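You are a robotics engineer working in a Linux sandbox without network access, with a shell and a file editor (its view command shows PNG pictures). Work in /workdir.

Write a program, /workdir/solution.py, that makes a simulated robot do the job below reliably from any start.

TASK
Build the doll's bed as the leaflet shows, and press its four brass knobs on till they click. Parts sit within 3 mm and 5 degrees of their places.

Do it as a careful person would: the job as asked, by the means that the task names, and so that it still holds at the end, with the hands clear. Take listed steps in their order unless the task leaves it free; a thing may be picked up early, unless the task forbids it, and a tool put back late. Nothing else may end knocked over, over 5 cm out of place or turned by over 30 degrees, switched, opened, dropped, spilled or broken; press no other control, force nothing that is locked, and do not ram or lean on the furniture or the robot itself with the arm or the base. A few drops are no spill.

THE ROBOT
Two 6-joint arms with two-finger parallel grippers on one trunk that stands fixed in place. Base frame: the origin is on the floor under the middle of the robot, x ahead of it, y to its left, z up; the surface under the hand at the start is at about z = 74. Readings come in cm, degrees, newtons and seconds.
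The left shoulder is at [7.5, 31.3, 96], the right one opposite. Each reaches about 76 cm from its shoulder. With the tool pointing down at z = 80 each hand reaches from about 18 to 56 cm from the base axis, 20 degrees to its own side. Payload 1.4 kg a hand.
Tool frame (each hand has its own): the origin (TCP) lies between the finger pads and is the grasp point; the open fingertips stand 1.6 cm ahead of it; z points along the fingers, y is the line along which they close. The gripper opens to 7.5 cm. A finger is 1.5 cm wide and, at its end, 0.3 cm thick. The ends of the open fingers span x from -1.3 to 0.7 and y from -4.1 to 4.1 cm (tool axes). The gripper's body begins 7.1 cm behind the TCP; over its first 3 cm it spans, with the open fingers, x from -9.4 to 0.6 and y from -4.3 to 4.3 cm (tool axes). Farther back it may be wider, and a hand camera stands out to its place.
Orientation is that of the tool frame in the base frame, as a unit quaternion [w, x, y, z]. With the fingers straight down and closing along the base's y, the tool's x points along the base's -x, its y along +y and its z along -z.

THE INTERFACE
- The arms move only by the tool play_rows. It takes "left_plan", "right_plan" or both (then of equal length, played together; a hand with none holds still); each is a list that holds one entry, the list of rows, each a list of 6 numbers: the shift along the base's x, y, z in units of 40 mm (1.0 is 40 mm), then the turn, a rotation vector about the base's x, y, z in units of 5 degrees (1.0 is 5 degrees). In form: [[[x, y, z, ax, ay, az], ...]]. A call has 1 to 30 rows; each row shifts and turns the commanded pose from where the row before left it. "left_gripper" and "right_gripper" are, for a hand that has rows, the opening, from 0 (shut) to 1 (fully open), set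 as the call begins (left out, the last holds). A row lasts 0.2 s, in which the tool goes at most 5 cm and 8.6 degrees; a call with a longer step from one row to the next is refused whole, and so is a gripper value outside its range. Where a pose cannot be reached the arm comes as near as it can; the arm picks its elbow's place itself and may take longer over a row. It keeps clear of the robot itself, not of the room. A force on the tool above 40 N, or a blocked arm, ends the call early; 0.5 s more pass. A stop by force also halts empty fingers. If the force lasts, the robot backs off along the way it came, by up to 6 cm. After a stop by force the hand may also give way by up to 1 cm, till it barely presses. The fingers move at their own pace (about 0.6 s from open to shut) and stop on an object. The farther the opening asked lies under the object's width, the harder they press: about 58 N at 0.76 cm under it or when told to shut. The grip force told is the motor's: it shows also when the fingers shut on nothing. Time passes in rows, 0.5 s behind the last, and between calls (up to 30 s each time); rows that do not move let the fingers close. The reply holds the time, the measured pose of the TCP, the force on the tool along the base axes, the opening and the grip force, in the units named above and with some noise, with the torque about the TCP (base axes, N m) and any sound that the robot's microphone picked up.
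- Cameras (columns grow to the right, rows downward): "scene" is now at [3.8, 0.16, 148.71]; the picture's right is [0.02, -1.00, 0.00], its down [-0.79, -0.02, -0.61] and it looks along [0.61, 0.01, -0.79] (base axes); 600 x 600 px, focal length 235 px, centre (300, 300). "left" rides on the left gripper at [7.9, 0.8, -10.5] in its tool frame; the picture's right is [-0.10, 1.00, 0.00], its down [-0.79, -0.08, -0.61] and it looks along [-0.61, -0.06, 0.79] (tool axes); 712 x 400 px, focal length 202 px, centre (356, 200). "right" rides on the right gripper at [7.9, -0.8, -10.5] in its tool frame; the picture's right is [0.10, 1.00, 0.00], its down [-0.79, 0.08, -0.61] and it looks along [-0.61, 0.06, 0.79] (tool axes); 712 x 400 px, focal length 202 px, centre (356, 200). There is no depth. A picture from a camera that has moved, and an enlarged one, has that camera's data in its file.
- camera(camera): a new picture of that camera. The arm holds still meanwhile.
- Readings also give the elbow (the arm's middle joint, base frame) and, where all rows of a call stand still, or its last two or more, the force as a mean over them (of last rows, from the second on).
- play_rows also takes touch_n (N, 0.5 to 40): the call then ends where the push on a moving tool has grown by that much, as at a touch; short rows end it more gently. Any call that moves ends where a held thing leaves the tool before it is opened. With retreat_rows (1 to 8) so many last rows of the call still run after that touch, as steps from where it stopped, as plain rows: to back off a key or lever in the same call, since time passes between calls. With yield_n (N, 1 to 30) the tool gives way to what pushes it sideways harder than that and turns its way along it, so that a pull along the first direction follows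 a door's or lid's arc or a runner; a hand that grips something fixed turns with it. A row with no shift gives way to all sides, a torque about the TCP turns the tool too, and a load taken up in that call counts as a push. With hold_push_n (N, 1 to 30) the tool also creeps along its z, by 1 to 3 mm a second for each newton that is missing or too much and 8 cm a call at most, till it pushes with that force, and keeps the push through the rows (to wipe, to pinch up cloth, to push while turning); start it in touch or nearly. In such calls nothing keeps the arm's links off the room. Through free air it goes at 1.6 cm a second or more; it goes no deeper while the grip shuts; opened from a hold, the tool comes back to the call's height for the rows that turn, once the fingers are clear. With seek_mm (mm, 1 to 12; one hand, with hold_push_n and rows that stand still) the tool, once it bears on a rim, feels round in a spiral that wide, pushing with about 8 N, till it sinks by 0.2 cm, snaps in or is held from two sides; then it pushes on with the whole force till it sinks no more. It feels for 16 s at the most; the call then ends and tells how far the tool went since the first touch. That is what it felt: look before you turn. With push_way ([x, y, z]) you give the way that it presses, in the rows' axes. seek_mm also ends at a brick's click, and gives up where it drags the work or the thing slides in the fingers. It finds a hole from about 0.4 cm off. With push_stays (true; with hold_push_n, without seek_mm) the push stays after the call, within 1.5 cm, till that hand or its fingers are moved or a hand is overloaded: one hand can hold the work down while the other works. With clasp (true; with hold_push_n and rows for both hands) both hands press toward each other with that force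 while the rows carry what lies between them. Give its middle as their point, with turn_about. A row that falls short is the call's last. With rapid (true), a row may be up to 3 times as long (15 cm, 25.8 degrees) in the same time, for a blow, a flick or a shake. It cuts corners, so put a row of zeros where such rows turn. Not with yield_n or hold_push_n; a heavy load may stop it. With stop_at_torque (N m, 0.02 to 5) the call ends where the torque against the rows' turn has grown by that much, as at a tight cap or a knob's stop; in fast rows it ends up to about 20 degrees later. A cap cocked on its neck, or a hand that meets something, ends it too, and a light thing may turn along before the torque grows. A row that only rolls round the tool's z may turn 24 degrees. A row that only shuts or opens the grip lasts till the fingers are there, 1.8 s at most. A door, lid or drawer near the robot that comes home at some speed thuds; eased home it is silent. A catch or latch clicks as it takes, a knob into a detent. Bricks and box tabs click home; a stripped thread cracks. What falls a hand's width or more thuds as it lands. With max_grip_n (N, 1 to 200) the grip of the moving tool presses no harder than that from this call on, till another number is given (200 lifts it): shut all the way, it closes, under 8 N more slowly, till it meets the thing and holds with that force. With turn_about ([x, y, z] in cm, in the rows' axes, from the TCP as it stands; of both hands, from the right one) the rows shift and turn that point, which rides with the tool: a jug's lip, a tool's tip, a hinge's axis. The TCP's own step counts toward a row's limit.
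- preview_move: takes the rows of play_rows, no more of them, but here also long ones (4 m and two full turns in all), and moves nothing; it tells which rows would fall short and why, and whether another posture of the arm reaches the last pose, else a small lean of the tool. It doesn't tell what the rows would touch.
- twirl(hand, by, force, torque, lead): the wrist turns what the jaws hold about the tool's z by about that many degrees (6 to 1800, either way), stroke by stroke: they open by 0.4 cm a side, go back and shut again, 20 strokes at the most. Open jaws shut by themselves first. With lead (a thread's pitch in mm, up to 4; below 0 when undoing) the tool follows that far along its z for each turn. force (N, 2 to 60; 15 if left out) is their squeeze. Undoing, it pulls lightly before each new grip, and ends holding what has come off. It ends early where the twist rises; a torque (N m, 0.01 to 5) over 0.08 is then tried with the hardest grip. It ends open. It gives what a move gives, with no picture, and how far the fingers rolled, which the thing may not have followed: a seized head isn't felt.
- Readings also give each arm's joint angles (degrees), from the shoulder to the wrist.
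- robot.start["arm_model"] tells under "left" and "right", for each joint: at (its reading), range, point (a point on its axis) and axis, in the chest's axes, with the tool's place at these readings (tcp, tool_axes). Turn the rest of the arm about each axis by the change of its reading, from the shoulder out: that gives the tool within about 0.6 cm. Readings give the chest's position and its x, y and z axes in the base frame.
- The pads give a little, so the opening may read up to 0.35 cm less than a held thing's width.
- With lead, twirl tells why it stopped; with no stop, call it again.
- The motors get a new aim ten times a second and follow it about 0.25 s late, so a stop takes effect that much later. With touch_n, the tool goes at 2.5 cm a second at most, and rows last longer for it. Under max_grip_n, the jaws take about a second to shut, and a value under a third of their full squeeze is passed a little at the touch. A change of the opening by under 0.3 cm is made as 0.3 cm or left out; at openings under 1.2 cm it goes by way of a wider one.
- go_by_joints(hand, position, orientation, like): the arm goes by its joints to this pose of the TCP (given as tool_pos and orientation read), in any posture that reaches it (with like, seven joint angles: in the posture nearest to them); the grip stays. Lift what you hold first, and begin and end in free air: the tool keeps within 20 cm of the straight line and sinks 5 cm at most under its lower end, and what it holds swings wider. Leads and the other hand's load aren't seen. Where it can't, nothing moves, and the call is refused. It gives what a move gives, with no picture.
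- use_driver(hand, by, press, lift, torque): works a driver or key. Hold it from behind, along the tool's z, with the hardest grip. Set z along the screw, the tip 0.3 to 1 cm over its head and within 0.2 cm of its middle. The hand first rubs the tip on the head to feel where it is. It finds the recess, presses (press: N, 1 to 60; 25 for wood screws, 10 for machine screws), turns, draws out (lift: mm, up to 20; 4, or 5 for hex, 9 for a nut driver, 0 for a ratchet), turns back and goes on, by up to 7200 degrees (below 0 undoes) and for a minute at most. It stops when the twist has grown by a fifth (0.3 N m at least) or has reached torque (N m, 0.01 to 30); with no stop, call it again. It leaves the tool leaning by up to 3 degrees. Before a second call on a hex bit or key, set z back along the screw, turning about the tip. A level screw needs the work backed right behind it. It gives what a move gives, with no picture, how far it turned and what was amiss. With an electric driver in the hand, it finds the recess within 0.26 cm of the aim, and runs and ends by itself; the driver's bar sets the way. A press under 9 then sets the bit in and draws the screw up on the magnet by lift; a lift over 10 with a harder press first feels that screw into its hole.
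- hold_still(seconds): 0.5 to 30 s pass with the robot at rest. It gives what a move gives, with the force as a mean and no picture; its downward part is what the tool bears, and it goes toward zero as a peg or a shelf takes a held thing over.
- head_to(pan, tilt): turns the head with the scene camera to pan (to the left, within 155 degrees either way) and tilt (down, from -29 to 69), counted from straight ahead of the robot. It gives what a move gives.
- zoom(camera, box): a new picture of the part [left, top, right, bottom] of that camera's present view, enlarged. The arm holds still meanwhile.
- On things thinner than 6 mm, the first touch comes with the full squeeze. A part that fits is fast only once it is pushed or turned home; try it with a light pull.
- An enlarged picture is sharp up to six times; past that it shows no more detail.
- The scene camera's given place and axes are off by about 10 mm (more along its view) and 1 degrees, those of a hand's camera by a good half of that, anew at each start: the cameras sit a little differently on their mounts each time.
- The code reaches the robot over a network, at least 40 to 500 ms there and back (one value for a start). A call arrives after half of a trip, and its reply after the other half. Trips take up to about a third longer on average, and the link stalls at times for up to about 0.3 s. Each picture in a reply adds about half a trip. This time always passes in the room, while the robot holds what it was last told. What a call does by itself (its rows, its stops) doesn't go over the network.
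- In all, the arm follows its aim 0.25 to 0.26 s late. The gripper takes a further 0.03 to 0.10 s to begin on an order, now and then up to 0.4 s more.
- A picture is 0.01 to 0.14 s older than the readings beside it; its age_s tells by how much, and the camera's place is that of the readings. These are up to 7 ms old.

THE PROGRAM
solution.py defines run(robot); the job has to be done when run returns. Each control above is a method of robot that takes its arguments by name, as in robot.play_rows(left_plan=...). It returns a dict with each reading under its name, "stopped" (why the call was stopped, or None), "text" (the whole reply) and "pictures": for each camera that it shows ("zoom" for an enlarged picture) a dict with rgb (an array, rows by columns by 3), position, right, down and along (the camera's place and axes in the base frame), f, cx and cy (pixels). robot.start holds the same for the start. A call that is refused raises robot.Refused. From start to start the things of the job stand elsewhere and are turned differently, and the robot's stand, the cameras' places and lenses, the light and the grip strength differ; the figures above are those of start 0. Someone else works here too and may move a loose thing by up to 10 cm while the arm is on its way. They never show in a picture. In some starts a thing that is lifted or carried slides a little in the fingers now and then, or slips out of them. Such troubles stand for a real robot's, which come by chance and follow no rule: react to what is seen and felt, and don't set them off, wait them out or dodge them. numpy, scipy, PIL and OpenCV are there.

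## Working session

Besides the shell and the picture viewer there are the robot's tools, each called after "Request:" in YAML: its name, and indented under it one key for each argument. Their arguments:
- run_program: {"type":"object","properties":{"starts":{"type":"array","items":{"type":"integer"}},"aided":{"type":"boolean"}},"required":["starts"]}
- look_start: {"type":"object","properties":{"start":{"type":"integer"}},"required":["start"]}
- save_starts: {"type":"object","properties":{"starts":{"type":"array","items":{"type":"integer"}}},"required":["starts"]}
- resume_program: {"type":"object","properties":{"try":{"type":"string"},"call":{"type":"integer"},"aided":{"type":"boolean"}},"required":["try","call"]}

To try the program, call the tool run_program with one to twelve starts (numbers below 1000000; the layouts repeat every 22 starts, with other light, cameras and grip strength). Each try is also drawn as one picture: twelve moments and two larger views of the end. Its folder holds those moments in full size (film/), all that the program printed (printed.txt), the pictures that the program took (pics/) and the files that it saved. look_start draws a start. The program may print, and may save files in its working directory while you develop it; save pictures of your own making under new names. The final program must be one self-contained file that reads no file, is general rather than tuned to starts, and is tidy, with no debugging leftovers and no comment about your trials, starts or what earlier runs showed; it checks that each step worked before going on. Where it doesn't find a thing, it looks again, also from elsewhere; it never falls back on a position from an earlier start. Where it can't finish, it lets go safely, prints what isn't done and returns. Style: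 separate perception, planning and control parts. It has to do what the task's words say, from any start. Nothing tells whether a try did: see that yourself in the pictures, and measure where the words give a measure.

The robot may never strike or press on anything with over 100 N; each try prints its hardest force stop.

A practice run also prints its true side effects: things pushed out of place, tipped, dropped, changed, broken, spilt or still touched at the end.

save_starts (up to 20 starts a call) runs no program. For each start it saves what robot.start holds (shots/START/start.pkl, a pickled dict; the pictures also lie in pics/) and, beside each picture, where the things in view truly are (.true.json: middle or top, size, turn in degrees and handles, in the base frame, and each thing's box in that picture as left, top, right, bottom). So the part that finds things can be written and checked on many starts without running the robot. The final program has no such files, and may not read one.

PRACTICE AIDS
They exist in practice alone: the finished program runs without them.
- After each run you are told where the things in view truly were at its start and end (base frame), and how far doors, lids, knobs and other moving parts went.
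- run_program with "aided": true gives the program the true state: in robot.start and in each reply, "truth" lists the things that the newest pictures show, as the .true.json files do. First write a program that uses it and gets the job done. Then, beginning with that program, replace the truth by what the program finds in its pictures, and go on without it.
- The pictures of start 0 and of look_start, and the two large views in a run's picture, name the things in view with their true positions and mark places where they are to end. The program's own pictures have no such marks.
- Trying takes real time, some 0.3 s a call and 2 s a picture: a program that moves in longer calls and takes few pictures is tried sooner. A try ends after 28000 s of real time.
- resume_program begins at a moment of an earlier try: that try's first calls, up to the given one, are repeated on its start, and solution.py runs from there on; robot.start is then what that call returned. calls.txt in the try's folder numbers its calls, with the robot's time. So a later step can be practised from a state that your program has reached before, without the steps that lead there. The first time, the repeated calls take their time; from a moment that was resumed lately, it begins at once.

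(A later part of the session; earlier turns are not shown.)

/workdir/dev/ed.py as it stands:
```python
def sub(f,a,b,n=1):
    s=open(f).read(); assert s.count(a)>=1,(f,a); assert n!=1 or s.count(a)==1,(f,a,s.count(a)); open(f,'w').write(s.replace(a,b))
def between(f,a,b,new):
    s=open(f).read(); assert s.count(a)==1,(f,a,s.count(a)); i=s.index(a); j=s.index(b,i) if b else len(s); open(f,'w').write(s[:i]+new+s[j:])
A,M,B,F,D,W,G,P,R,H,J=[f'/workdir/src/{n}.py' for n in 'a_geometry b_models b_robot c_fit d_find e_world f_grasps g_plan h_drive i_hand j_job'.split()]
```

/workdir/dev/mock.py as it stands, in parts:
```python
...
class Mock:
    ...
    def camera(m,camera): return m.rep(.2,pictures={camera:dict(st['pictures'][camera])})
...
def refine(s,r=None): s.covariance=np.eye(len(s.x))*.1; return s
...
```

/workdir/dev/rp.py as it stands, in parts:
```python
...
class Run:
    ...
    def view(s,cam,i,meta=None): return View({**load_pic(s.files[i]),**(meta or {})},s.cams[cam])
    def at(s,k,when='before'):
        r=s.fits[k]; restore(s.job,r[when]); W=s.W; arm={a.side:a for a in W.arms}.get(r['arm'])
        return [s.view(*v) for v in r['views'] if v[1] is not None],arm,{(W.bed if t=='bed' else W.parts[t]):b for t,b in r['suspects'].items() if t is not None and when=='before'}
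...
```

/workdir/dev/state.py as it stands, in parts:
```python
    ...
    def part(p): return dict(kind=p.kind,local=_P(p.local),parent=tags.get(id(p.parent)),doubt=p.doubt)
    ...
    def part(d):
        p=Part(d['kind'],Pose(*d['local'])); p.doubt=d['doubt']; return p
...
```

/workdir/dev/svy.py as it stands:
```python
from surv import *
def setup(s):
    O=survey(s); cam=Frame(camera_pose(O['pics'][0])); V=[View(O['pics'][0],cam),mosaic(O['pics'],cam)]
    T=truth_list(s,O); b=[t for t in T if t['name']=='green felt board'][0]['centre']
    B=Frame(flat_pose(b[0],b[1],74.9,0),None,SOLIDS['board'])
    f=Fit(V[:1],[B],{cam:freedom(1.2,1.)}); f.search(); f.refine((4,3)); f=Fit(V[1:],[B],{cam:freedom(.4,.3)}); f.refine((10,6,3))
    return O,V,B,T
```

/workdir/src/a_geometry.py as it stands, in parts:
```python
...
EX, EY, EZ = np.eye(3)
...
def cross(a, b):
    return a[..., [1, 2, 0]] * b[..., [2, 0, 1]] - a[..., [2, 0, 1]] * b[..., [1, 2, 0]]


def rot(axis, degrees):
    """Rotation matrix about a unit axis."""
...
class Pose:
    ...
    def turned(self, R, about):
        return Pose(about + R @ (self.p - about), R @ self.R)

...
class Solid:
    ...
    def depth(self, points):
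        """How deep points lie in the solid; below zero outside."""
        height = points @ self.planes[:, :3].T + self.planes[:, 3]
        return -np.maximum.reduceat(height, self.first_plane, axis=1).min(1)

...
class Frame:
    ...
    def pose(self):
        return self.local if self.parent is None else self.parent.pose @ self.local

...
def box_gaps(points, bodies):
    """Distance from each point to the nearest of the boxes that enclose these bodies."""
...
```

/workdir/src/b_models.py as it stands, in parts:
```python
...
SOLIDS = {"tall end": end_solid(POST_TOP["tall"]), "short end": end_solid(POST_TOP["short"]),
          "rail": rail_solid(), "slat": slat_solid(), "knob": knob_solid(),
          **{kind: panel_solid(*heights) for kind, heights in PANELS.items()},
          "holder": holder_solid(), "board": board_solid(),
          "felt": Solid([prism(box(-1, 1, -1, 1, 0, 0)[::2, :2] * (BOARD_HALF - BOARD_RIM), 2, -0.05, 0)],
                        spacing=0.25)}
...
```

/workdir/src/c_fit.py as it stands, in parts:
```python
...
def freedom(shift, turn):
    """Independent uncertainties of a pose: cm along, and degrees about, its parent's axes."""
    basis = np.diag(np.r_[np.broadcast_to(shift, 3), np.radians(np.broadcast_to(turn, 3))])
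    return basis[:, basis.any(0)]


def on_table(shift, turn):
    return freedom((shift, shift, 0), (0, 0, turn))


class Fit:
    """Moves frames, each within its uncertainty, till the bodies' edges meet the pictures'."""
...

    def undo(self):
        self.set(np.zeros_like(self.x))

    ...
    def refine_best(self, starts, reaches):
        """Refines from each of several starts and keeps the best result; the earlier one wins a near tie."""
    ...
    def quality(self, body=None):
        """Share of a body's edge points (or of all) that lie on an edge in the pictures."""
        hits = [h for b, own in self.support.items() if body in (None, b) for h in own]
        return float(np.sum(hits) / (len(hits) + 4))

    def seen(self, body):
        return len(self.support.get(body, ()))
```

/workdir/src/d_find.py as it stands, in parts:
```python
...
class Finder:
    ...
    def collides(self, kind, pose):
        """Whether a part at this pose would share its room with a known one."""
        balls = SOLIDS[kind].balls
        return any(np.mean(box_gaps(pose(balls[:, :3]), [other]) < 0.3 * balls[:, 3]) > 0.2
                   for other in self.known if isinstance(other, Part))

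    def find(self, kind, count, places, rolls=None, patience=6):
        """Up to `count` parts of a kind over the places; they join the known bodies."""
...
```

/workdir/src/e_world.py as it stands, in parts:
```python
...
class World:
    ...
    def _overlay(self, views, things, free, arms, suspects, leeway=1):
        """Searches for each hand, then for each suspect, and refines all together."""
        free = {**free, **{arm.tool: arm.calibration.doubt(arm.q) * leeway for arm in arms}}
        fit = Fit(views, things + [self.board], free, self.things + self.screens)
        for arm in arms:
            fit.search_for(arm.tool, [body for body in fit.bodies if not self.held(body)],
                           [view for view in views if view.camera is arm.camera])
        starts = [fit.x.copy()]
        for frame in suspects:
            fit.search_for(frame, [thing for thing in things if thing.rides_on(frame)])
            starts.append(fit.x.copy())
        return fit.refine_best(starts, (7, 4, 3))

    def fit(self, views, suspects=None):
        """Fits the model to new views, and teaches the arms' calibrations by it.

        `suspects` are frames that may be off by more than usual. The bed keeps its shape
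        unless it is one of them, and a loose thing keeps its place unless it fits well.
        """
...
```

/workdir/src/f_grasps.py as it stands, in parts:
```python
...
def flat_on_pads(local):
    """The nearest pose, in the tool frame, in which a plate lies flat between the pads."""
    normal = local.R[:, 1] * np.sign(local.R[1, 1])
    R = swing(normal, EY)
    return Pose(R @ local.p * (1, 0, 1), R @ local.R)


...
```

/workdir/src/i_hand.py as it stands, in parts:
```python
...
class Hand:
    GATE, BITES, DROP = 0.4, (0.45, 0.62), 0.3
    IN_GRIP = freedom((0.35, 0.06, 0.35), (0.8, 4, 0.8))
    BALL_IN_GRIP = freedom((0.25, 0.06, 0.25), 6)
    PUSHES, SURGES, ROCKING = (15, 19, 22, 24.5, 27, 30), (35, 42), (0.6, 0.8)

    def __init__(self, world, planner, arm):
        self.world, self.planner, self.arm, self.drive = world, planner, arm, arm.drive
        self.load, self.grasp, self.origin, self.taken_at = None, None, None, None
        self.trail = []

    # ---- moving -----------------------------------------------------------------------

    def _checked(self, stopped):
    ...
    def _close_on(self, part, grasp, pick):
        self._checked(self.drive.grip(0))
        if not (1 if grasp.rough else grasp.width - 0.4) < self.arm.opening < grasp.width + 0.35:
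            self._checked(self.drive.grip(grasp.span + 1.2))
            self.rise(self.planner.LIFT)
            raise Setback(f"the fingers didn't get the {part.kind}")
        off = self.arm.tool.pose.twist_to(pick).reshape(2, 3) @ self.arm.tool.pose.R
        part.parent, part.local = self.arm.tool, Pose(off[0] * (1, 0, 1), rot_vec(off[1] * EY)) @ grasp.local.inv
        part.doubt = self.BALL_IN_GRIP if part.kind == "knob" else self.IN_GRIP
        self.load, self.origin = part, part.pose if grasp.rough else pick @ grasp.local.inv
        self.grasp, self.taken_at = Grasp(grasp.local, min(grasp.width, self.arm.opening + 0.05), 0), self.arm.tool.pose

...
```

```bash
cd /workdir; cat dev/dry.py; ls runs/046_start160/ runs/046_start160/film
```

```text
import sys; sys.path.insert(0,'/workdir/dev')
from svy import *
class FD:
    def __init__(s,side,st): s.side=side; s.linkage=Linkage(st['arm_model'][side],st['chest position']); s.q=s.linkage.from_reading(st[side+'_joint angles'])
    def reading(s,n): return 7.5
class FL:
    def __init__(s,st): s.readings=dict(st)
def true_world(s):
    st=pickle.load(open(f'/workdir/shots/{s}/start.pkl','rb')); W=World(FL(st),[FD(h,st) for h in('left','right')])
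    for a in W.arms: a.drive.q=rest_joints(a)
    W.update()
    T=truth_list(s,survey(s)) if s in SURV else truth_all(s); rng=np.random.default_rng(s)
    for t in T:
        k=KIND.get(t['name']); c=t['centre']
        if k is None: continue
        if k=='board': W.board.local=flat_pose(c[0],c[1],74.9,0); continue
        yaw=t['yaw']+(0 if k in('rail','slat') else 90)
        if k=='knob': R=rot(EZ,t['yaw'])@rot(EX,162 if t['tilt']>120 else 90)
        else: R=rot(EZ,yaw)@rot(EX,90 if t['tilt']>60 else 0)
        p=Part(k,resting(k,R,c[0],c[1],t['foot_top_z'][0] if k!='knob' else c[2]-(1.1 if t['tilt']<120 else 1.4)))
        if k=='tall end': p.local=flat_pose(*p.pose.p,0)
        if k=='holder': W.holder=p
        else: W.parts.append(p)
    return W
def do(P,c,log,tag,slot=None):
    W=P.world; a=c.arm
    for o in W.arms:
        if o is not a: o.drive.q=rest_joints(o)
    W.update()
    q=a.calibration.solve(c.pick.p+EZ*P.LIFT,c.pick.R); r1=P.route(a,P.vantage(a,c.pick.shifted(EZ*P.LIFT),c.grasp.span+2),c.grasp.span+2); a.drive.q=q; W.update()
    c.part.place(Pose(c.part.pose.p+EZ*P.LIFT,c.part.pose.R)); c.part.parent=a.tool; c.part.local=c.grasp.local.inv
    t=c.release@c.grasp.local; q=a.calibration.solve(t.p+EZ*(HOVER[c.part.kind] if c.settled is None else P.LIFT),t.R); r2=P.route(a,P.vantage(a,a.calibration.pose(q),c.grasp.width,c.part),c.grasp.width,c.part); a.drive.q=a.calibration.solve(t.p+EZ*P.LIFT,t.R); W.update()
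    lo=''
    if slot is not None and c.settled is None and slot.kind!='tall end':
        qa=a.drive.q; a.drive.q=q; W.update(); o=[x for x in W.arms if x is not a][0]; ql=P.lookout(o,slot); lo='!L' if ql is None else '' if P.route(o,ql,7.5) else '!LR'; a.drive.q=qa; W.update()
    c.part.place(c.settled or c.release)
    ln=np.degrees(np.arccos(-t.R[2,2])); lp=np.degrees(np.arccos(-c.pick.R[2,2]))
    log.append(f"{tag}{a.side[0].upper()}{c.cost:.0f}"+'~'*c.grasp.rough+(f'<{lp:.0f}/{ln:.0f}>' if VERB else '')+('' if r1 else '!R1')+('' if r2 else '!R2')+lo)
def desc(L): return str([(p.middle[:2].round().astype(int).tolist(),round(p.pose.yaw),round(p.pose.tilt)) for p in L])
def dry(s):
    W=true_world(s); P=Planner(W); t0=time.time(); P.choose_site(); log=[f'{s} n{len(W.parts)} y{P.slots[0].pose.p[1]-13.5:.0f} {time.time()-t0:.0f}s']; n=[0]
    J=Job.__new__(Job); J.world,J.planner,J.clearings=W,P,collections.Counter(); J.search=lambda k:None; J.resited=False
    def move(c,sl):
        do(P,c,log,c.part.family[0] if c.settled is None else '_' if sl is cur else 'c'+c.part.family[0],sl); n[0]+=1
        if c.settled is None:
            c.part.local=sl.pose; c.part.slot=sl; sl.part=c.part
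            if sl.kind=='knob': pr=P.handle(c.part); log[-1]+=f'/{pr.cost:.0f}' if pr else 'NOPRESS'
            if sl in P.slots[3:4]+P.slots[8:9]+P.slots[10:11]+P.slots[14:]: h=P.handle(P.slots[10].part or P.slots[1].part); log[-1]+='' if h else '[NOSQ]'
            if sl.kind=='rail': h=P.handle(c.part); log[-1]+=f'/{h.cost:.0f}' if h else '[NOSHUNT]'
        return True
    J.move=move
    for ix in range(15):
        for k in range(12):
            cur=P.slots[ix]
            if cur.part or not W.loose(cur.kind): break
            ds=desc(W.loose(cur.kind))
            try: J.fill(cur)
            except Setback: log.append('FAIL '+cur.name+ds); break
        else: log.append('LOOP '+cur.name)
    print(' '.join(log),f'= {n[0]} {time.time()-t0:.0f}s'); return W,P
VERB=0
if __name__=='__main__':
    for s in ([int(a) for a in sys.argv[1:]] or range(20)): dry(s)
runs/046_start160/:
calls.txt
film
film.png
log.txt
pics
printed.txt
rec.pkl
solution.py
start.pkl

runs/046_start160/film:
00_0s.png
01_46s.png
02_91s.png
03_139s.png
04_197s.png
05_286s.png
06_398s.png
07_553s.png
08_763s.png
09_818s.png
10_851s.png
11_884s.png
```

```bash
cd /workdir; cat src/d_find.py; grep -n "class Part" -A45 src/*.py | grep -v d_find | cut -c1-150 | head -5; tail -5 /tmp/dry2.txt | cut -c1-150; pgrep -af dry2
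```

```text
# ======================================================================================
# Perception: finding the board and the loose parts
# ======================================================================================

def camera_pose(picture):
    u, _, vt = np.linalg.svd(np.c_[picture["right"], picture["down"], picture["along"]])
    return Pose(picture["position"], u @ vt)


def ramp(value, low, high):
    return np.clip((value - low) / (high - low), 0, 1)


def green_view(picture, camera):
    """A view that shows only what is green."""
    red, green, blue = np.moveaxis(View(picture, camera).smooth, 2, 0)
    shade = 60 + 120 * ramp(green - red, -0.08, 0.04) * (green > blue - 0.1)
    return View({**picture, "rgb": np.dstack([shade] * 3).astype(np.uint8)}, camera)


def guess_board(green, level):
    """Where a rectangle of the board's size covers the most green."""
    xs, ys = np.arange(10, 105, 0.5), np.arange(-95, 95, 0.5)
    grid = np.stack(np.broadcast_arrays(xs[:, None], ys, level), -1)
    felt = cv2.remap(green.rgb[..., 0], green.project(grid)[0].astype(np.float32), None, cv2.INTER_LINEAR)
    felt = ramp(felt.astype(np.float32), 60, 180)
    span = np.arange(-52, 52.1, 0.5)
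    offsets = np.stack(np.broadcast_arrays(span[:, None], span, 0), -1)
    guesses = []
    for yaw in np.arange(-30, 30.1, 1.5):
        outside = np.max(np.abs(offsets @ rot(EZ, yaw))[..., :2] - BOARD_HALF, -1)
        kernel = (outside < 0) - 2.0 * ((outside > 0) & (outside < 3))
        score = cv2.filter2D(felt, -1, kernel, borderType=cv2.BORDER_CONSTANT)
        i, j = np.unravel_index(score.argmax(), score.shape)
        guesses.append((score[i, j], flat_pose(xs[i], ys[j], level, yaw)))
    return max(guesses, key=first)[1]


def mosaic(pictures, camera):
    """One view made of enlargements of the same camera, the first of them at the back."""
    f = max(picture["f"] for picture in pictures[1:])
    spans = [(np.array([(0, 0), picture["rgb"].shape[1::-1]]) - (picture["cx"], picture["cy"]))
             * f / picture["f"] for picture in pictures]
    low, high = np.min(spans[1:], (0, 1)), np.max(spans[1:], (0, 1))
    size = np.ceil(high - low).astype(int)
    rgb = np.zeros((size[1], size[0], 3), np.uint8)
    for picture, span in zip(pictures, spans):
        scale = f / picture["f"]
        warp = np.c_[scale * np.eye(2), span[0] - low + (scale - 1) / 2]
        cv2.warpAffine(picture["rgb"], warp, tuple(size), rgb, cv2.INTER_LINEAR, cv2.BORDER_TRANSPARENT)
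    return View({"rgb": rgb, "f": f, "cx": -low[0], "cy": -low[1]}, camera)


class Part(Frame):
    """A thing of the job, with the uncertainty of its pose in its parent's axes."""

    def __init__(self, kind, pose):
        super().__init__(pose, None, SOLIDS[kind])
        self.kind, self.family, self.slot = kind, family(kind), None
        self.set_loose(pose)

    def set_loose(self, pose, leeway=1.0):
        """Takes the part as lying by itself at a pose."""
        self.place(pose)
        self.doubt = on_table(0.12, 7 / self.solid.radius) * leeway

    @property
    def middle(self):
        return self.pose(self.solid.centre)

    def corners(self, margin=0.0):
        return self.pose(self.solid.box(margin))


def floor_at(board, x, y, inset=0.0):
    """Height of what lies under places: the felt, or the table beside it."""
    local = board.pose.inv(np.stack(np.broadcast_arrays(x, y, 0.0), -1))
    return board.pose.p[2] - BOARD_THICK * np.any(np.abs(local[..., :2]) > BOARD_HALF - inset, -1)


def on_edge(kind, pose, board):
    """Whether a part lies across the board's edge, where it may tilt."""
    return kind in ("slat", "rail", "knob") and np.ptp(floor_at(board, *pose(SOLIDS[kind].box())[:, :2].T)) > 0


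def bedded(kind, pose, board):
    """The pose near this one in which a slat or rail lies lowest on the board's edge and the table."""
    solid = SOLIDS[kind]
    level = resting(kind, rot(EZ, pose.yaw) @ rot(EX, nearest_roll(kind, pose)), *pose(solid.centre)[:2], 0)
    points, middle = level(solid.points[::5]), level(solid.centre)
    rows, sunk = np.c_[points[:, :2] - middle[:2], np.ones(len(points))], floor_at(board, *points[:, :2].T) - points[:, 2]
    *slope, rise = optimize.linprog(EZ, -rows, -sunk, bounds=[(-0.4, 0.4), (-0.4, 0.4), (None, None)]).x
    return level.turned(swing(EZ, unit(EZ - (*slope, 0))), middle).shifted(EZ * rise)


def grounded(pose, board, camera):
    """The pose along a camera's line of sight in which a knob by the board's edge rests on something."""
    shifts = np.arange(-1.6, 1.6, 0.04)[:, None, None] * unit(pose.p - camera.pose.p)
    x, y, z = np.moveaxis(pose(SOLIDS["knob"].corners) + shifts, 2, 0)
    touching = np.any(z < floor_at(board, x, y, inset=0.3) + 0.02, 1)
    return pose.shifted(shifts[touching.argmax(), 0] * touching.any())


def looseness(kind, pose, tilting=False):
    """How a resting part may differ from a rough guess."""
    if kind == "knob":
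        tilt = 12 if tilting or pose.tilt > 120 else 3
        return freedom((0.4, 0.4, 0.3 * tilting), (tilt, tilt, 15))
    turn = np.radians(45 / SOLIDS[kind].radius)
    along = np.diag([1.1, 0.5, 0.4 * tilting, 0.05 * tilting, 0.6 * turn * tilting, turn])
    return np.kron(np.eye(2), rot(EZ, pose.yaw)) @ along[:, along.any(0)]


class Finder:
    """Finds parts in one view: by colour and contrast first, then by fitting their edges."""

    NEUTRAL = 0.4
    SURE = 0.66

    def __init__(self, view, board, known, felt):
        self.view, self.board, self.known = view, board, list(known)
        self.colour = view.blurred(1.5)
        self.hidden = view.cover(self.known)
        red, green, blue = np.moveaxis(self.colour - felt.astype(np.float32), 2, 0)
        warm, yellow = red - green, green - blue
        self.materials = {"wood": ramp(warm, 0.16, 0.28) * ramp(warm, 0.85, 0.7),
                          "paint": ramp(green, 0.1, 0.35) * ramp(warm, 0.36, 0.27),
                          "heart": cv2.dilate(ramp(warm, 0.6, 0.8), np.ones((7, 7))),
                          "brass": ramp(yellow - 0.6 * warm, 0.08, 0.28) * ramp(warm, 0.1, 0.2)}

    def _at(self, image, points):
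        pixels, depth = self.view.project(points)
        u, v = (np.clip(pixels[..., a] + 0.5, 0, self.view.size[a] - 1).astype(int) for a in (0, 1))
        inside = (depth > 1) & (u > 0) & (v > 0) & (u < self.view.size[0] - 1) & (v < self.view.size[1] - 1)
        return image[v, u], inside & (self.hidden[v, u] == 0)

    def _rest(self, kind, R, x, y):
        in_holder = family(kind) == "panel" and R[2, 2] > 0.7
        return resting(kind, R, x, y, floor_at(self.board, x, y) + HOLDER_FLOOR * in_holder)

    @staticmethod
    def _probes(kind):
        """Points in a part, each with its material, and the line and girth that it has there."""
        if kind == "knob":
            return [(np.zeros(3), "brass", axis, np.full(3, 0.75))
                    for axis in (EX, EY, unit(EX + EY), unit(EX - EY))]
        if family(kind) == "panel":
            shoulder, _, tip = PANELS[kind]
            return [(EZ * (tip + 1.7), "heart", None, None)] + [
                (np.array([x, 0, z]), "paint", None, None)
                for x in (-6.5, 6.5, -3, 3) for z in (shoulder - 0.6, shoulder - 2)]
        probes = []
        for low, high in SOLIDS[kind].bulk:
            half, axis = (high - low) / 2, np.eye(3)[np.argmax(high - low)]
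            for share in (0, -0.85, 0.85, -0.45, 0.45) if half.max() > 3 else ():
                probes.append(((low + high) / 2 + share * half * axis, "paint" if kind == "slat" else "wood",
                               axis, half * (1 - axis)))
        return sorted(probes, key=lambda probe: abs(probe[0][0]))

    def proposals(self, kind, roll, places):
        """Poses of a part that lies in this way over one of the places, the likeliest first."""
        solid, probes = SOLIDS[kind], self._probes(kind)
        period = 360 if family(kind) in ("end", "panel") and roll else 180
        yaws = np.linspace(0, period, 1 if kind == "knob" else int(solid.high[0] * period / 32), endpoint=False)
        R = spin(2, yaws) @ rot(EX, roll)
        lying = self._rest(kind, rot(EX, roll), *self.board.pose.p[:2])
        height = lying(solid.centre)[2] - self.board.pose.p[2]
        middles = np.c_[places, floor_at(self.board, *places.T) + height]
        if roll == 0 or period == 180:
            like, shown = self._at(self.materials[probes[0][1]], middles + R[0] @ (probes[0][0] - solid.centre))
            middles = middles[(like > 0.3) | ~shown & self.view.shows(middles)]
        spot, turn = np.mgrid[:len(middles), :len(yaws)].reshape(2, -1)
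        score = np.zeros(len(spot))
        for k, (point, material, axis, girth) in enumerate(probes):
            inner = middles[spot] + (R @ (point - solid.centre))[turn]
            like, shown = self._at(self.materials[material], inner)
            if axis is not None:
                across = unit(cross((R @ axis)[turn], inner - self.view.camera.pose.p))
                reach = np.abs(np.einsum("na,nab->nb", across, R[turn])) @ girth + 0.7
                colour, stands_out = self._at(self.colour, inner)[0], 0
                for side in (-1, 1):
                    beside, free = self._at(self.colour, inner + side * across * reach[:, None])
                    contrast = ramp(np.linalg.norm(beside - colour, axis=1), 0.08, 0.4)
                    stands_out = stands_out + np.where(free, contrast, 0.7) / 2
                like = like * stands_out ** 2
            score += np.where(shown, like, self.NEUTRAL)
            keep = score > 0.07 + 0.38 * k
            spot, turn, score = spot[keep], turn[keep], score[keep]
        if kind in BARS:
            for beyond in (-1.2, -2.4, 1.2, 2.4):
                ends = middles[spot] + R[turn, :, 0] * (np.sign(beyond) * solid.high[0] + beyond)
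                like, shown = self._at(self.materials[probes[0][1]], ends)
                score -= np.where(shown, like, self.NEUTRAL) * 0.25
        while len(score):
            best = np.argmax(score)
            yield self._rest(kind, R[turn[best]], *middles[spot[best], :2])
            near = np.linalg.norm(middles[spot] - middles[spot[best]], axis=1) < 2.0
            keep = ~(near & (np.abs(wrap(yaws[turn] - yaws[turn[best]], period)) < 15))
            spot, turn, score = spot[keep], turn[keep], score[keep]

    def overlap(self, pose):
        """How well a knob's outline covers the brass about it."""
        pieces = [self.view.project(pose(piece))[0] for piece in SOLIDS["knob"].pieces]
        reach = 2.1 * self.view.f / self.view.project(pose.p)[1]
        corner, scale = self.view.project(pose.p)[0] - reach, 24 / reach
        warp = np.c_[scale * np.eye(2), -scale * corner]
        brass, hidden = (cv2.warpAffine(image, warp, (48, 48)) for image in (self.materials["brass"], self.hidden))
        brass = ndimage.binary_fill_holes(cv2.morphologyEx(brass, cv2.MORPH_CLOSE, np.ones((5, 5))) > 0.4)
        drawn = np.zeros((48, 48), np.uint8)
        for pixels in pieces:
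            cv2.fillConvexPoly(drawn, cv2.convexHull(((pixels - corner) * scale * 16).astype(np.int32)), 1, shift=4)
        drawn, seen = drawn > 0, hidden == 0
        return np.sum(drawn & brass & seen) / (np.sum((drawn | brass) & seen) + 10)

    def weigh(self, kind, pose, search=True):
        """Fits a part from a rough guess; returns its merit and its pose."""
        body, tilting = Frame(pose, None, SOLIDS[kind]), on_edge(kind, pose, self.board)
        fit = Fit([self.view], [body], {body: looseness(kind, pose, tilting)}, self.known, 4 if kind == "knob" else 8)
        starts = [fit.x]
        if search:
            fit.search(tries=700, most=120)
            starts.append(fit.x)
        fit.refine_best(starts, (6, 3))
        merit, pose = fit.quality() - 0.004 * fit.x @ fit.x, body.pose
        if kind == "knob":
            pose = grounded(pose, self.board, self.view.camera) if tilting else pose
            return 0.35 * merit + 0.65 * self.overlap(pose), pose
        if tilting and merit > 0.5:
            body.local = bedded(kind, pose, self.board)
            fit = Fit([self.view], [body], {body: looseness(kind, pose)}, self.known, 8).refine((8, 5, 3))
            pose = body.pose if fit.quality() > merit - 0.12 else pose
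        return merit, pose

    @staticmethod
    def _likelihood(weighed):
        """A bar's merit, less a little if it lies on its side, and more if on its back."""
        merit, pose = weighed
        return merit - 0.06 * (pose.tilt / 180) ** 2

    def identify(self, kind, pose):
        """Tries each way in which the part could lie at about this pose; returns the best."""
        x, y, _ = middle = pose(SOLIDS[kind].centre)
        if kind in BARS:
            guesses = [self._rest(kind, rot(EZ, pose.yaw) @ rot(EX, roll), x, y) for roll in ROLLS[kind]]
            best = max((self.weigh(kind, guess) for guess in guesses), key=self._likelihood)
            slides = np.arange(0.5, 3.1 if kind == "rail" else 1.6, 0.5)
            slid = [self.weigh(kind, best[1] @ Pose(EX * along), False) for along in np.r_[slides, -slides]]
            return max([best] + slid, key=first)
        if kind != "knob":
            return self.weigh(kind, pose)
        middle = self._brass_middle(middle)
        guesses, floor = [], self._floor_under_knob(middle)
        for roll, step in zip(ROLLS[kind], (20, 360, 120)):
            for yaw in range(0, 360, step):
                guess = resting(kind, rot(EZ, yaw) @ rot(EX, roll), x, y, floor)
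                spot = self.view.on_level(middle, guess(KNOB_BULK)[2])
                guesses.append(guess.shifted(spot - guess(KNOB_BULK)))
        guesses.sort(key=lambda guess: -self.overlap(guess))
        return max((self.weigh(kind, guess, False) for guess in guesses[:8]), key=first)

    def _brass_middle(self, point):
        """The pixel in the middle of the patch of brass near a point."""
        pixel, depth = self.view.project(point)
        disc = np.mgrid[-10:11, -10:11].reshape(2, -1).T / 10
        disc = disc[np.sum(disc ** 2, 1) <= 1] * 2.0 * self.view.f / depth
        for _ in range(3):
            brass = cv2.remap(self.materials["brass"], (pixel + disc)[None].astype(np.float32), None,
                              cv2.INTER_LINEAR)[0]
            pixel = pixel + brass @ disc / (brass.sum() + 1)
        return pixel

    def _floor_under_knob(self, pixel):
        """The level on which a knob that shows at a pixel can lie: the felt, or the table clear of the board."""
        levels = self.board.pose.p[2] - np.array([0, BOARD_THICK])
        spots = self.board.pose.inv([self.view.on_level(pixel, level + 1.1) for level in levels])
        return levels[int(np.sum(np.max(np.abs(spots[:, :2]) - BOARD_HALF, 1)) > 1)]

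    def collides(self, kind, pose):
        """Whether a part at this pose would share its room with a known one."""
        balls = SOLIDS[kind].balls
        return any(np.mean(box_gaps(pose(balls[:, :3]), [other]) < 0.3 * balls[:, 3]) > 0.2
                   for other in self.known if isinstance(other, Part))

    def find(self, kind, count, places, rolls=None, patience=6):
        """Up to `count` parts of a kind over the places; they join the known bodies."""
        found = []
        for roll in rolls or ROLLS[family(kind)][:1]:
            misses = 0
            for pose in self.proposals(kind, roll, places):
                if len(found) == count or misses > patience:
                    break
                if self.collides(kind, pose):
                    continue
                merit, pose = self.identify(kind, pose) if kind == "knob" else self.weigh(kind, pose)
                if merit > 0.35 and kind in BARS:
                    merit, pose = max((merit, pose), self.identify(kind, pose), key=first)
                if merit > self.SURE and not self.collides(kind, pose):
                    found.append(Part(kind, pose))
                    self.known.append(found[-1])
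                    self.hidden |= self.view.cover(found[-1:])
                else:
                    misses += 1
        return found


def felt_colour(view, board):
    """The felt's log colour in a view, by which the other colours are judged."""
    spots = board.pose(np.mgrid[-16:17:2, -42:43:2, 0:1].reshape(3, -1).T)
    u, v = view.project(spots[view.shows(spots)])[0].astype(int).T
    colours = view.blurred(1.5)[v, u]
    return np.median(colours[np.argsort(colours[:, 0] - colours[:, 1])[:len(colours) // 2 + 1]], 0)
045_start139 n15 y-5 8s csL3 ckR3 ckR5 ckL9 eL1 eR1 rR1/0 rL1/0 sL1 sL2 sL1 sL3 sL6~ pR1 pR0 kR1/1 kR1/0 kL2/0 _R4 kR0/0 = 20 16s
045_start140 n14 y-18 4s csR5 ckR4 ckR4 ckR8 eR2 eR1 rR1/0 rR1/0 sL1 sR1 sL2 sR2 sL5~ pR1 pR1 kR3/2 kR1/0 kR1/0 = 18 16s
045_start141 n15 y-2 6s csL6 ckR4 ckL7 eL2 eR1 _L5 rR2/1 rL2/0 sL1 sL2 sL1 sL1 sL2 pR2 pR1 kR1/3 _R4 kR1/1 kL3/0 _R5 kR0/0 = 21 28s
045_start142 n15 y-12 4s ceR4 ckR7 ckR10~ ckR7 ckR12~ eL2 eR1 rR2/0 rL3/0 sL1 _L3 sR1 sL1 _L4 sR1 sL5~ pR1 pR0 kR1/3 kR1/0 kR1/0 kR1/0 = 22 18s
045_start147 n15 y-13 4s csL6 ckR4 ckR5 ckR9~ eL2 eR1 rR1/0 rR2/0 sL1 _L4 sR1 sL2 sR5 sL6~ pR1 pR0 kR1/3 kR1/0 kR2/0 kR1/0 = 20 18s
```

```bash
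cd /workdir; cat dev/ed.py; cat > /tmp/e1.py <<'EOF'
import sys; sys.path.insert(0,'dev'); from ed import *
between(D,'    def collides(self, kind, pose):','    def find(self, kind, count','''    def collides(self, kind, pose):
        """Whether a part at this pose would share its room with a known one, or be that one at another depth."""
        balls, middle = SOLIDS[kind].balls, pose(SOLIDS[kind].centre)
        sight = middle - self.view.camera.pose.p

        def shares(other):
            rise = other.middle[2] - middle[2]
            shift = sight * rise / sight[2] if other.kind == kind and abs(rise) < 1.6 else 0
            return np.mean(box_gaps(pose(balls[:, :3]) + shift, [other]) < 0.3 * balls[:, 3]) > 0.2

        return any(shares(other) for other in self.known if isinstance(other, Part))

''')
sub(F,'''def on_table(shift, turn):''','''def pivoted(basis, lever):
    """These uncertainties with their turns about a point from which the origin lies `lever` away."""
    return np.vstack([basis[:3] + cross(basis[3:].T, lever).T, basis[3:]])


def on_table(shift, turn):''')
sub(F,'''    def undo(self):''','''    def try_tilts(self, plate):
        """Refines a plate alone from many tilts; seen edge-on, its edges are easily taken for each other."""
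        found, plate.local = self.x[self.slots[plate]], self.start[plate]
        alone = Fit(self.views, [plate], {plate: self.free[plate]}, self.screens, self.spacing)
        starts = [found * (1, 0, 1, 0, 1, 0) + (0, 0, 0, a, 0, b) for a in (0, -1.7, 1.7) for b in (0, -1.7, 1.7)]
        self.x[self.slots[plate]] = alone.refine_best([found] + starts, (7, 4, 3)).x

    def undo(self):''')
sub(W,'''        return fit.refine_best(starts, (7, 4, 3))
''','''        fit.refine_best(starts, (7, 4, 3))
        for frame in suspects:
            if self.held(frame) and frame.family == "panel":
                fit.try_tilts(frame)
                fit.refine((4, 3))
        return fit
''')
sub(H,'''    BALL_IN_GRIP = freedom((0.25, 0.06, 0.25), 6)
''','''    BALL_IN_GRIP = freedom((0.25, 0.06, 0.25), 6)
    PLATE_IN_GRIP = freedom((0.35, 0.06, 0.35), (1.2, 4, 1.2))
''')
sub(H,'''        part.doubt = self.BALL_IN_GRIP if part.kind == "knob" else self.IN_GRIP
''','''        part.doubt = {"knob": self.BALL_IN_GRIP,
                      "panel": pivoted(self.PLATE_IN_GRIP, part.local.p)}.get(part.family, self.IN_GRIP)
''')
EOF
python /tmp/e1.py; cat dev/env.py; grep -n "def cross" -A8 src/a_geometry.py; cat > dev/pan3.py <<'EOF'
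from rp import *
import time
def desc(l):
    n=l.R[:,1]*np.sign(l.R[1,1]); return np.array([np.degrees(n[0]),np.degrees(n[2]),l.p@n])
for d in sorted(sum([glob.glob('/workdir/runs/'+g) for g in sys.argv[1:]],[])):
    r=Run(os.path.basename(d)); W=r.W; res=collections.defaultdict(list); t=time.time()
    for k,f in r.fits.items():
        held=[(i,p) for i,p in enumerate(f['before']['parts']) if 'panel' in p['kind'] and p['parent'] in('left','right')]
        if not held or held[0][0] not in f['suspects'] or len(res[held[0][1]['kind']])>=9: continue
        V,a,S=r.at(k,'after'); part=W.parts[held[0][0]]; old=desc(part.local); qo=Fit(V,[part],{part:part.doubt*0.01},W.things+W.screens).refine((4,3)).quality()
        V,a,S=r.at(k); part=W.parts[held[0][0]]; S[part]=pivoted(Hand.PLATE_IN_GRIP,part.local.p)
        fit=W.fit(V,S); res[part.kind].append(np.r_[old,qo,desc(part.local),fit.quality(part)])
    for kind,x in res.items():
        x=np.array(x); m=np.median(x,0); dev=np.abs(x-m).max(0)
        print(os.path.basename(d),kind[:5],len(x),'old',m[:3].round(2),'dev',dev[:3].round(2),'q%.2f'%x[:,3].min(),'| new',m[4:7].round(2),'dev',dev[4:7].round(2),'q%.2f'%x[:,7].min(),'%.0fs'%(time.time()-t),flush=True)
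EOF
cd dev; (python pan3.py '046_start14*' > /tmp/a.txt 2>&1 & python pan3.py '046_start15*' '046_start16*' > /tmp/b.txt 2>&1; wait); cat /tmp/a.txt /tmp/b.txt
```

```text
def sub(f,a,b,n=1):
    s=open(f).read(); assert s.count(a)>=1,(f,a); assert n!=1 or s.count(a)==1,(f,a,s.count(a)); open(f,'w').write(s.replace(a,b))
def between(f,a,b,new):
    s=open(f).read(); assert s.count(a)==1,(f,a,s.count(a)); i=s.index(a); j=s.index(b,i) if b else len(s); open(f,'w').write(s[:i]+new+s[j:])
A,M,B,F,D,W,G,P,R,H,J=[f'/workdir/src/{n}.py' for n in 'a_geometry b_models b_robot c_fit d_find e_world f_grasps g_plan h_drive i_hand j_job'.split()]
import os; os.environ['OMP_NUM_THREADS']=os.environ['OPENBLAS_NUM_THREADS']='1'
from util import *
globals().update({k:v for k,v in load_src().items() if k!='__name__'})
exec(open('/workdir/dev/draw.py').read()); exec(open('/workdir/dev/truth.py').read())
35:def cross(a, b):
36-    return a[..., [1, 2, 0]] * b[..., [2, 0, 1]] - a[..., [2, 0, 1]] * b[..., [1, 2, 0]]
37-
38-
39-def rot(axis, degrees):
40-    """Rotation matrix about a unit axis."""
41-    x, y, z = axis
42-    c, s = np.cos(np.radians(degrees)), np.sin(np.radians(degrees))
43-    k = 1 - c
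046_start143 tall  9 old [-0.61  0.31  0.02] dev [0.1  0.17 0.01] q0.85 | new [-0.64  0.3   0.02] dev [0.09 0.18 0.01] q0.85 43s
046_start143 short 5 old [-0.52  1.03  0.02] dev [0.12 0.25 0.01] q0.79 | new [-0.56  0.99  0.02] dev [0.16 0.24 0.01] q0.79 43s
046_start144 tall  6 old [ 0.59 -0.21 -0.08] dev [0.98 0.36 0.06] q0.74 | new [ 0.6  -0.25 -0.07] dev [1.66 1.57 0.13] q0.81 37s
046_start144 short 4 old [ 0.85 -0.18 -0.03] dev [0.46 0.83 0.02] q0.70 | new [ 0.86 -0.16 -0.03] dev [0.45 0.86 0.02] q0.75 37s
046_start145 tall  9 old [-0.51 -0.64 -0.23] dev [1.11 1.41 0.3 ] q0.72 | new [-1.56  0.76  0.07] dev [0.1  0.12 0.01] q0.84 52s
046_start145 short 5 old [-1.36  0.96  0.09] dev [0.17 0.51 0.02] q0.76 | new [-1.39  0.95  0.09] dev [0.21 0.54 0.02] q0.79 52s
046_start148 tall  4 old [-0.87  0.6   0.08] dev [0.12 0.09 0.02] q0.86 | new [-0.88  0.59  0.07] dev [0.12 0.09 0.02] q0.86 47s
046_start148 short 9 old [-0.81  0.75  0.05] dev [0.29 0.56 0.02] q0.70 | new [-0.81  0.75  0.06] dev [0.29 0.39 0.01] q0.82 47s
046_start149 tall  4 old [ 0.21 -0.53  0.02] dev [0.09 0.1  0.01] q0.87 | new [ 0.19 -0.54  0.02] dev [0.11 0.11 0.01] q0.87 32s
046_start149 short 5 old [ 0.06 -0.3   0.01] dev [0.05 0.29 0.01] q0.79 | new [ 0.08 -0.36  0.01] dev [0.04 0.25 0.  ] q0.80 32s
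046_start150 tall  4 old [ 0.2  -0.08  0.  ] dev [0.24 0.08 0.03] q0.89 | new [ 0.23 -0.09  0.01] dev [0.17 0.08 0.02] q0.88 31s
046_start150 short 5 old [-0.18 -0.12 -0.01] dev [0.2  0.48 0.01] q0.81 | new [-0.19 -0.14 -0.01] dev [0.18 0.52 0.01] q0.81 31s
046_start151 tall  4 old [-0.39 -0.41 -0.11] dev [0.92 0.54 0.11] q0.63 | new [0.08 0.18 0.01] dev [1.03 1.07 0.21] q0.55 39s
046_start151 short 7 old [-0.58  0.46  0.03] dev [0.16 0.22 0.01] q0.76 | new [-0.58  0.51  0.02] dev [0.2  2.01 0.02] q0.77 39s
046_start152 tall  9 old [-1.03 -1.22 -0.2 ] dev [1.19 1.74 0.27] q0.58 | new [-1.11  0.21  0.07] dev [1.62 2.2  0.22] q0.67 22s
046_start153 tall  5 old [-0.24 -0.1   0.03] dev [0.19 0.2  0.03] q0.85 | new [-0.22 -0.1   0.03] dev [0.15 0.19 0.02] q0.86 42s
046_start153 short 7 old [-0.3   0.18  0.01] dev [0.2  0.27 0.01] q0.82 | new [-0.28  0.13  0.01] dev [0.14 0.29 0.01] q0.82 42s
046_start161 tall  5 old [-0.66  0.32  0.02] dev [0.22 0.1  0.01] q0.90 | new [-0.66  0.25  0.03] dev [0.25 0.14 0.01] q0.91 45s
046_start161 short 7 old [-0.45  0.17  0.03] dev [0.35 0.45 0.01] q0.77 | new [-0.45  0.46  0.03] dev [0.15 0.37 0.01] q0.82 45s
046_start164 tall  5 old [-0.65  0.3   0.06] dev [0.15 0.19 0.01] q0.83 | new [-0.64  0.28  0.05] dev [0.2  0.21 0.02] q0.82 37s
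046_start164 short 5 old [-0.57  0.53  0.06] dev [0.07 0.12 0.01] q0.72 | new [-0.57  0.54  0.06] dev [0.11 0.14 0.01] q0.83 37s
```

```bash
cd /workdir/dev; cat > pan4.py <<'EOF'
from rp import *
def desc(l):
    n=l.R[:,1]*np.sign(l.R[1,1]); return f"({np.degrees(n[0]):4.1f},{np.degrees(n[2]):4.1f},{l.p@n:5.2f})"
r=Run(sys.argv[1]); W=r.W; n=0
for k,f in r.fits.items():
    held=[(i,p) for i,p in enumerate(f['before']['parts']) if sys.argv[2] in p['kind'] and 'panel' in p['kind'] and p['parent'] in('left','right')]
    if not held or held[0][0] not in f['suspects']: continue
    n+=1
    if n>int(sys.argv[3]): break
    V,a,S=r.at(k); part=W.parts[held[0][0]]; S[part]=pivoted(Hand.PLATE_IN_GRIP,part.local.p); flat=part.local
    fit=W.fit(V,S); got=part.local; res=[]
    per=[ (Fit([v],[part],{part:part.doubt*0.001},W.things+W.screens).refine((4,3))) for v in V]; part.local=got
    for ax,az in itertools.product((-2,-1,0,1,2),(-2,-1,0,1,2)):
        part.local=flat_on_pads(got).turned(rot(EX,ax)@rot(EZ,az),np.array([0,0,0.5]))
        f=Fit(V,[part],{part:part.doubt},W.things+W.screens).refine((7,4,3)); res.append((f.quality(),part.local))
    res.sort(key=first,reverse=True)
    print(k,f"got {fit.quality(part):.2f} {desc(got)}",' '.join(f'{p.quality():.2f}/{p.seen(part)}' for p in per),"| "+" | ".join(f"{q:.2f} {desc(l)}" for q,l,*_ in res[:3]),flush=True)
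EOF
(python pan4.py 046_start151 tall 5 > /tmp/a.txt; python pan4.py 046_start144 tall 6 >> /tmp/a.txt) & python pan4.py 046_start152 tall 12 > /tmp/b.txt; wait; cat /tmp/a.txt /tmp/b.txt
```

```text
102 got 0.85 (-0.1, 0.2, 0.01) 0.80/103 0.00/0 0.85/149 0.88/141 | 0.87 (-0.3, 0.1,-0.00) | 0.87 (-0.2, 0.1, 0.00) | 0.86 (-0.2, 0.1, 0.00)
103 got 0.74 ( 0.3, 0.2, 0.02) 0.75/104 0.00/0 0.86/169 0.61/143 | 0.88 (-0.0,-0.6, 0.05) | 0.86 ( 0.6,-1.7, 0.12) | 0.81 ( 0.5, 0.2, 0.04)
104 got 0.73 (-0.9,-0.9,-0.20) 0.64/104 0.00/0 0.86/171 0.62/141 | 0.86 (-0.2, 0.2, 0.02) | 0.86 (-0.3, 0.2, 0.00) | 0.83 ( 0.7,-1.8, 0.13)
105 got 0.55 ( 1.1, 0.2, 0.05) 0.58/98 0.00/0 0.78/157 0.33/140 | 0.85 ( 0.5,-1.8, 0.12) | 0.85 ( 0.5,-1.7, 0.12) | 0.83 (-0.2, 0.2, 0.01)
100 got 0.84 ( 0.6,-0.3,-0.08) 0.76/103 0.00/0 0.83/86 0.87/141 | 0.86 ( 2.2,-1.8, 0.06) | 0.85 ( 2.2,-1.8, 0.06) | 0.84 ( 0.6,-0.3,-0.08)
101 got 0.85 ( 1.6,-1.2, 0.00) 0.64/96 0.00/0 0.77/100 0.66/141 | 0.85 ( 2.2,-1.8, 0.06) | 0.85 ( 2.3,-1.8, 0.06) | 0.84 ( 2.2,-1.8, 0.06)
102 got 0.81 ( 0.6,-0.2,-0.07) 0.70/96 0.00/0 0.85/106 0.81/137 | 0.88 ( 1.4,-1.1,-0.01) | 0.87 ( 1.7,-1.3, 0.01) | 0.82 ( 0.6,-0.2,-0.07)
103 got 0.85 ( 2.3,-1.8, 0.06) 0.75/58 0.00/0 0.69/105 0.92/84 | 0.86 ( 2.3,-1.8, 0.06) | 0.86 ( 2.3,-1.8, 0.06) | 0.86 ( 2.3,-1.8, 0.06)
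104 got 0.86 ( 0.6,-0.2,-0.06) 0.78/96 0.36/3 0.85/104 0.87/143 | 0.86 ( 0.6,-0.2,-0.05) | 0.86 ( 0.6,-0.2,-0.06) | 0.86 ( 0.6,-0.2,-0.06)
105 got 0.81 ( 0.6,-0.2,-0.07) 0.74/87 0.34/8 0.81/107 0.83/138 | 0.83 ( 0.5,-0.3,-0.07) | 0.83 ( 0.6,-0.2,-0.07) | 0.82 ( 0.6,-0.2,-0.07)
87 got 0.87 (-1.2, 0.5, 0.06) 0.84/116 0.00/0 0.87/157 0.85/122 | 0.87 (-1.2, 0.5, 0.07) | 0.87 (-1.3, 0.5, 0.06) | 0.87 (-1.2, 0.5, 0.06)
88 got 0.85 (-1.3, 0.4, 0.05) 0.84/117 0.00/0 0.82/175 0.84/124 | 0.85 (-1.3, 0.4, 0.05) | 0.85 (-1.3, 0.4, 0.05) | 0.85 (-1.3, 0.4, 0.05)
89 got 0.87 (-1.1, 0.2, 0.07) 0.82/113 0.00/0 0.88/179 0.85/123 | 0.87 (-1.1, 0.2, 0.07) | 0.87 (-1.1, 0.2, 0.07) | 0.87 (-1.1, 0.2, 0.07)
90 got 0.87 (-1.1, 0.2, 0.08) 0.83/114 0.00/0 0.86/177 0.86/123 | 0.87 (-1.1, 0.2, 0.08) | 0.87 (-1.1, 0.2, 0.08) | 0.87 (-1.1, 0.2, 0.08)
91 got 0.86 (-1.1, 0.2, 0.07) 0.83/116 0.00/0 0.84/174 0.86/124 | 0.87 (-1.1, 0.2, 0.07) | 0.86 (-1.1, 0.2, 0.07) | 0.86 (-1.1, 0.2, 0.07)
92 got 0.88 (-1.0, 0.2, 0.08) 0.84/115 0.00/0 0.87/173 0.86/121 | 0.88 (-1.0, 0.2, 0.08) | 0.88 (-1.0, 0.2, 0.08) | 0.88 (-1.1, 0.2, 0.08)
93 got 0.67 ( 0.5,-2.0,-0.15) 0.80/65 0.00/0 0.62/166 0.83/66 | 0.88 (-1.1, 0.2, 0.06) | 0.88 (-1.0, 0.2, 0.06) | 0.88 (-1.0, 0.2, 0.07)
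94 got 0.87 (-1.0, 0.2, 0.07) 0.84/113 0.00/0 0.88/173 0.84/122 | 0.88 (-1.1, 0.2, 0.07) | 0.88 (-1.0, 0.2, 0.07) | 0.87 (-1.1, 0.1, 0.08)
95 got 0.87 (-1.2, 0.4, 0.06) 0.84/113 0.00/0 0.88/177 0.83/125 | 0.87 (-1.2, 0.3, 0.06) | 0.87 (-1.2, 0.4, 0.06) | 0.87 (-1.2, 0.4, 0.06)
96 got 0.86 (-1.0, 0.1, 0.08) 0.82/111 0.00/0 0.87/167 0.83/126 | 0.87 (-1.1, 0.1, 0.07) | 0.86 (-1.0, 0.1, 0.08) | 0.86 (-1.0, 0.1, 0.08)
97 got 0.86 (-1.2, 0.4, 0.06) 0.83/115 0.00/0 0.84/171 0.84/122 | 0.86 (-1.2, 0.4, 0.05) | 0.86 (-1.2, 0.4, 0.06) | 0.86 (-1.2, 0.3, 0.06)
98 got 0.86 (-1.2, 0.3, 0.06) 0.83/114 0.00/0 0.85/172 0.84/127 | 0.87 (-1.2, 0.2, 0.07) | 0.86 (-1.2, 0.2, 0.07) | 0.86 (-1.2, 0.2, 0.06)
```

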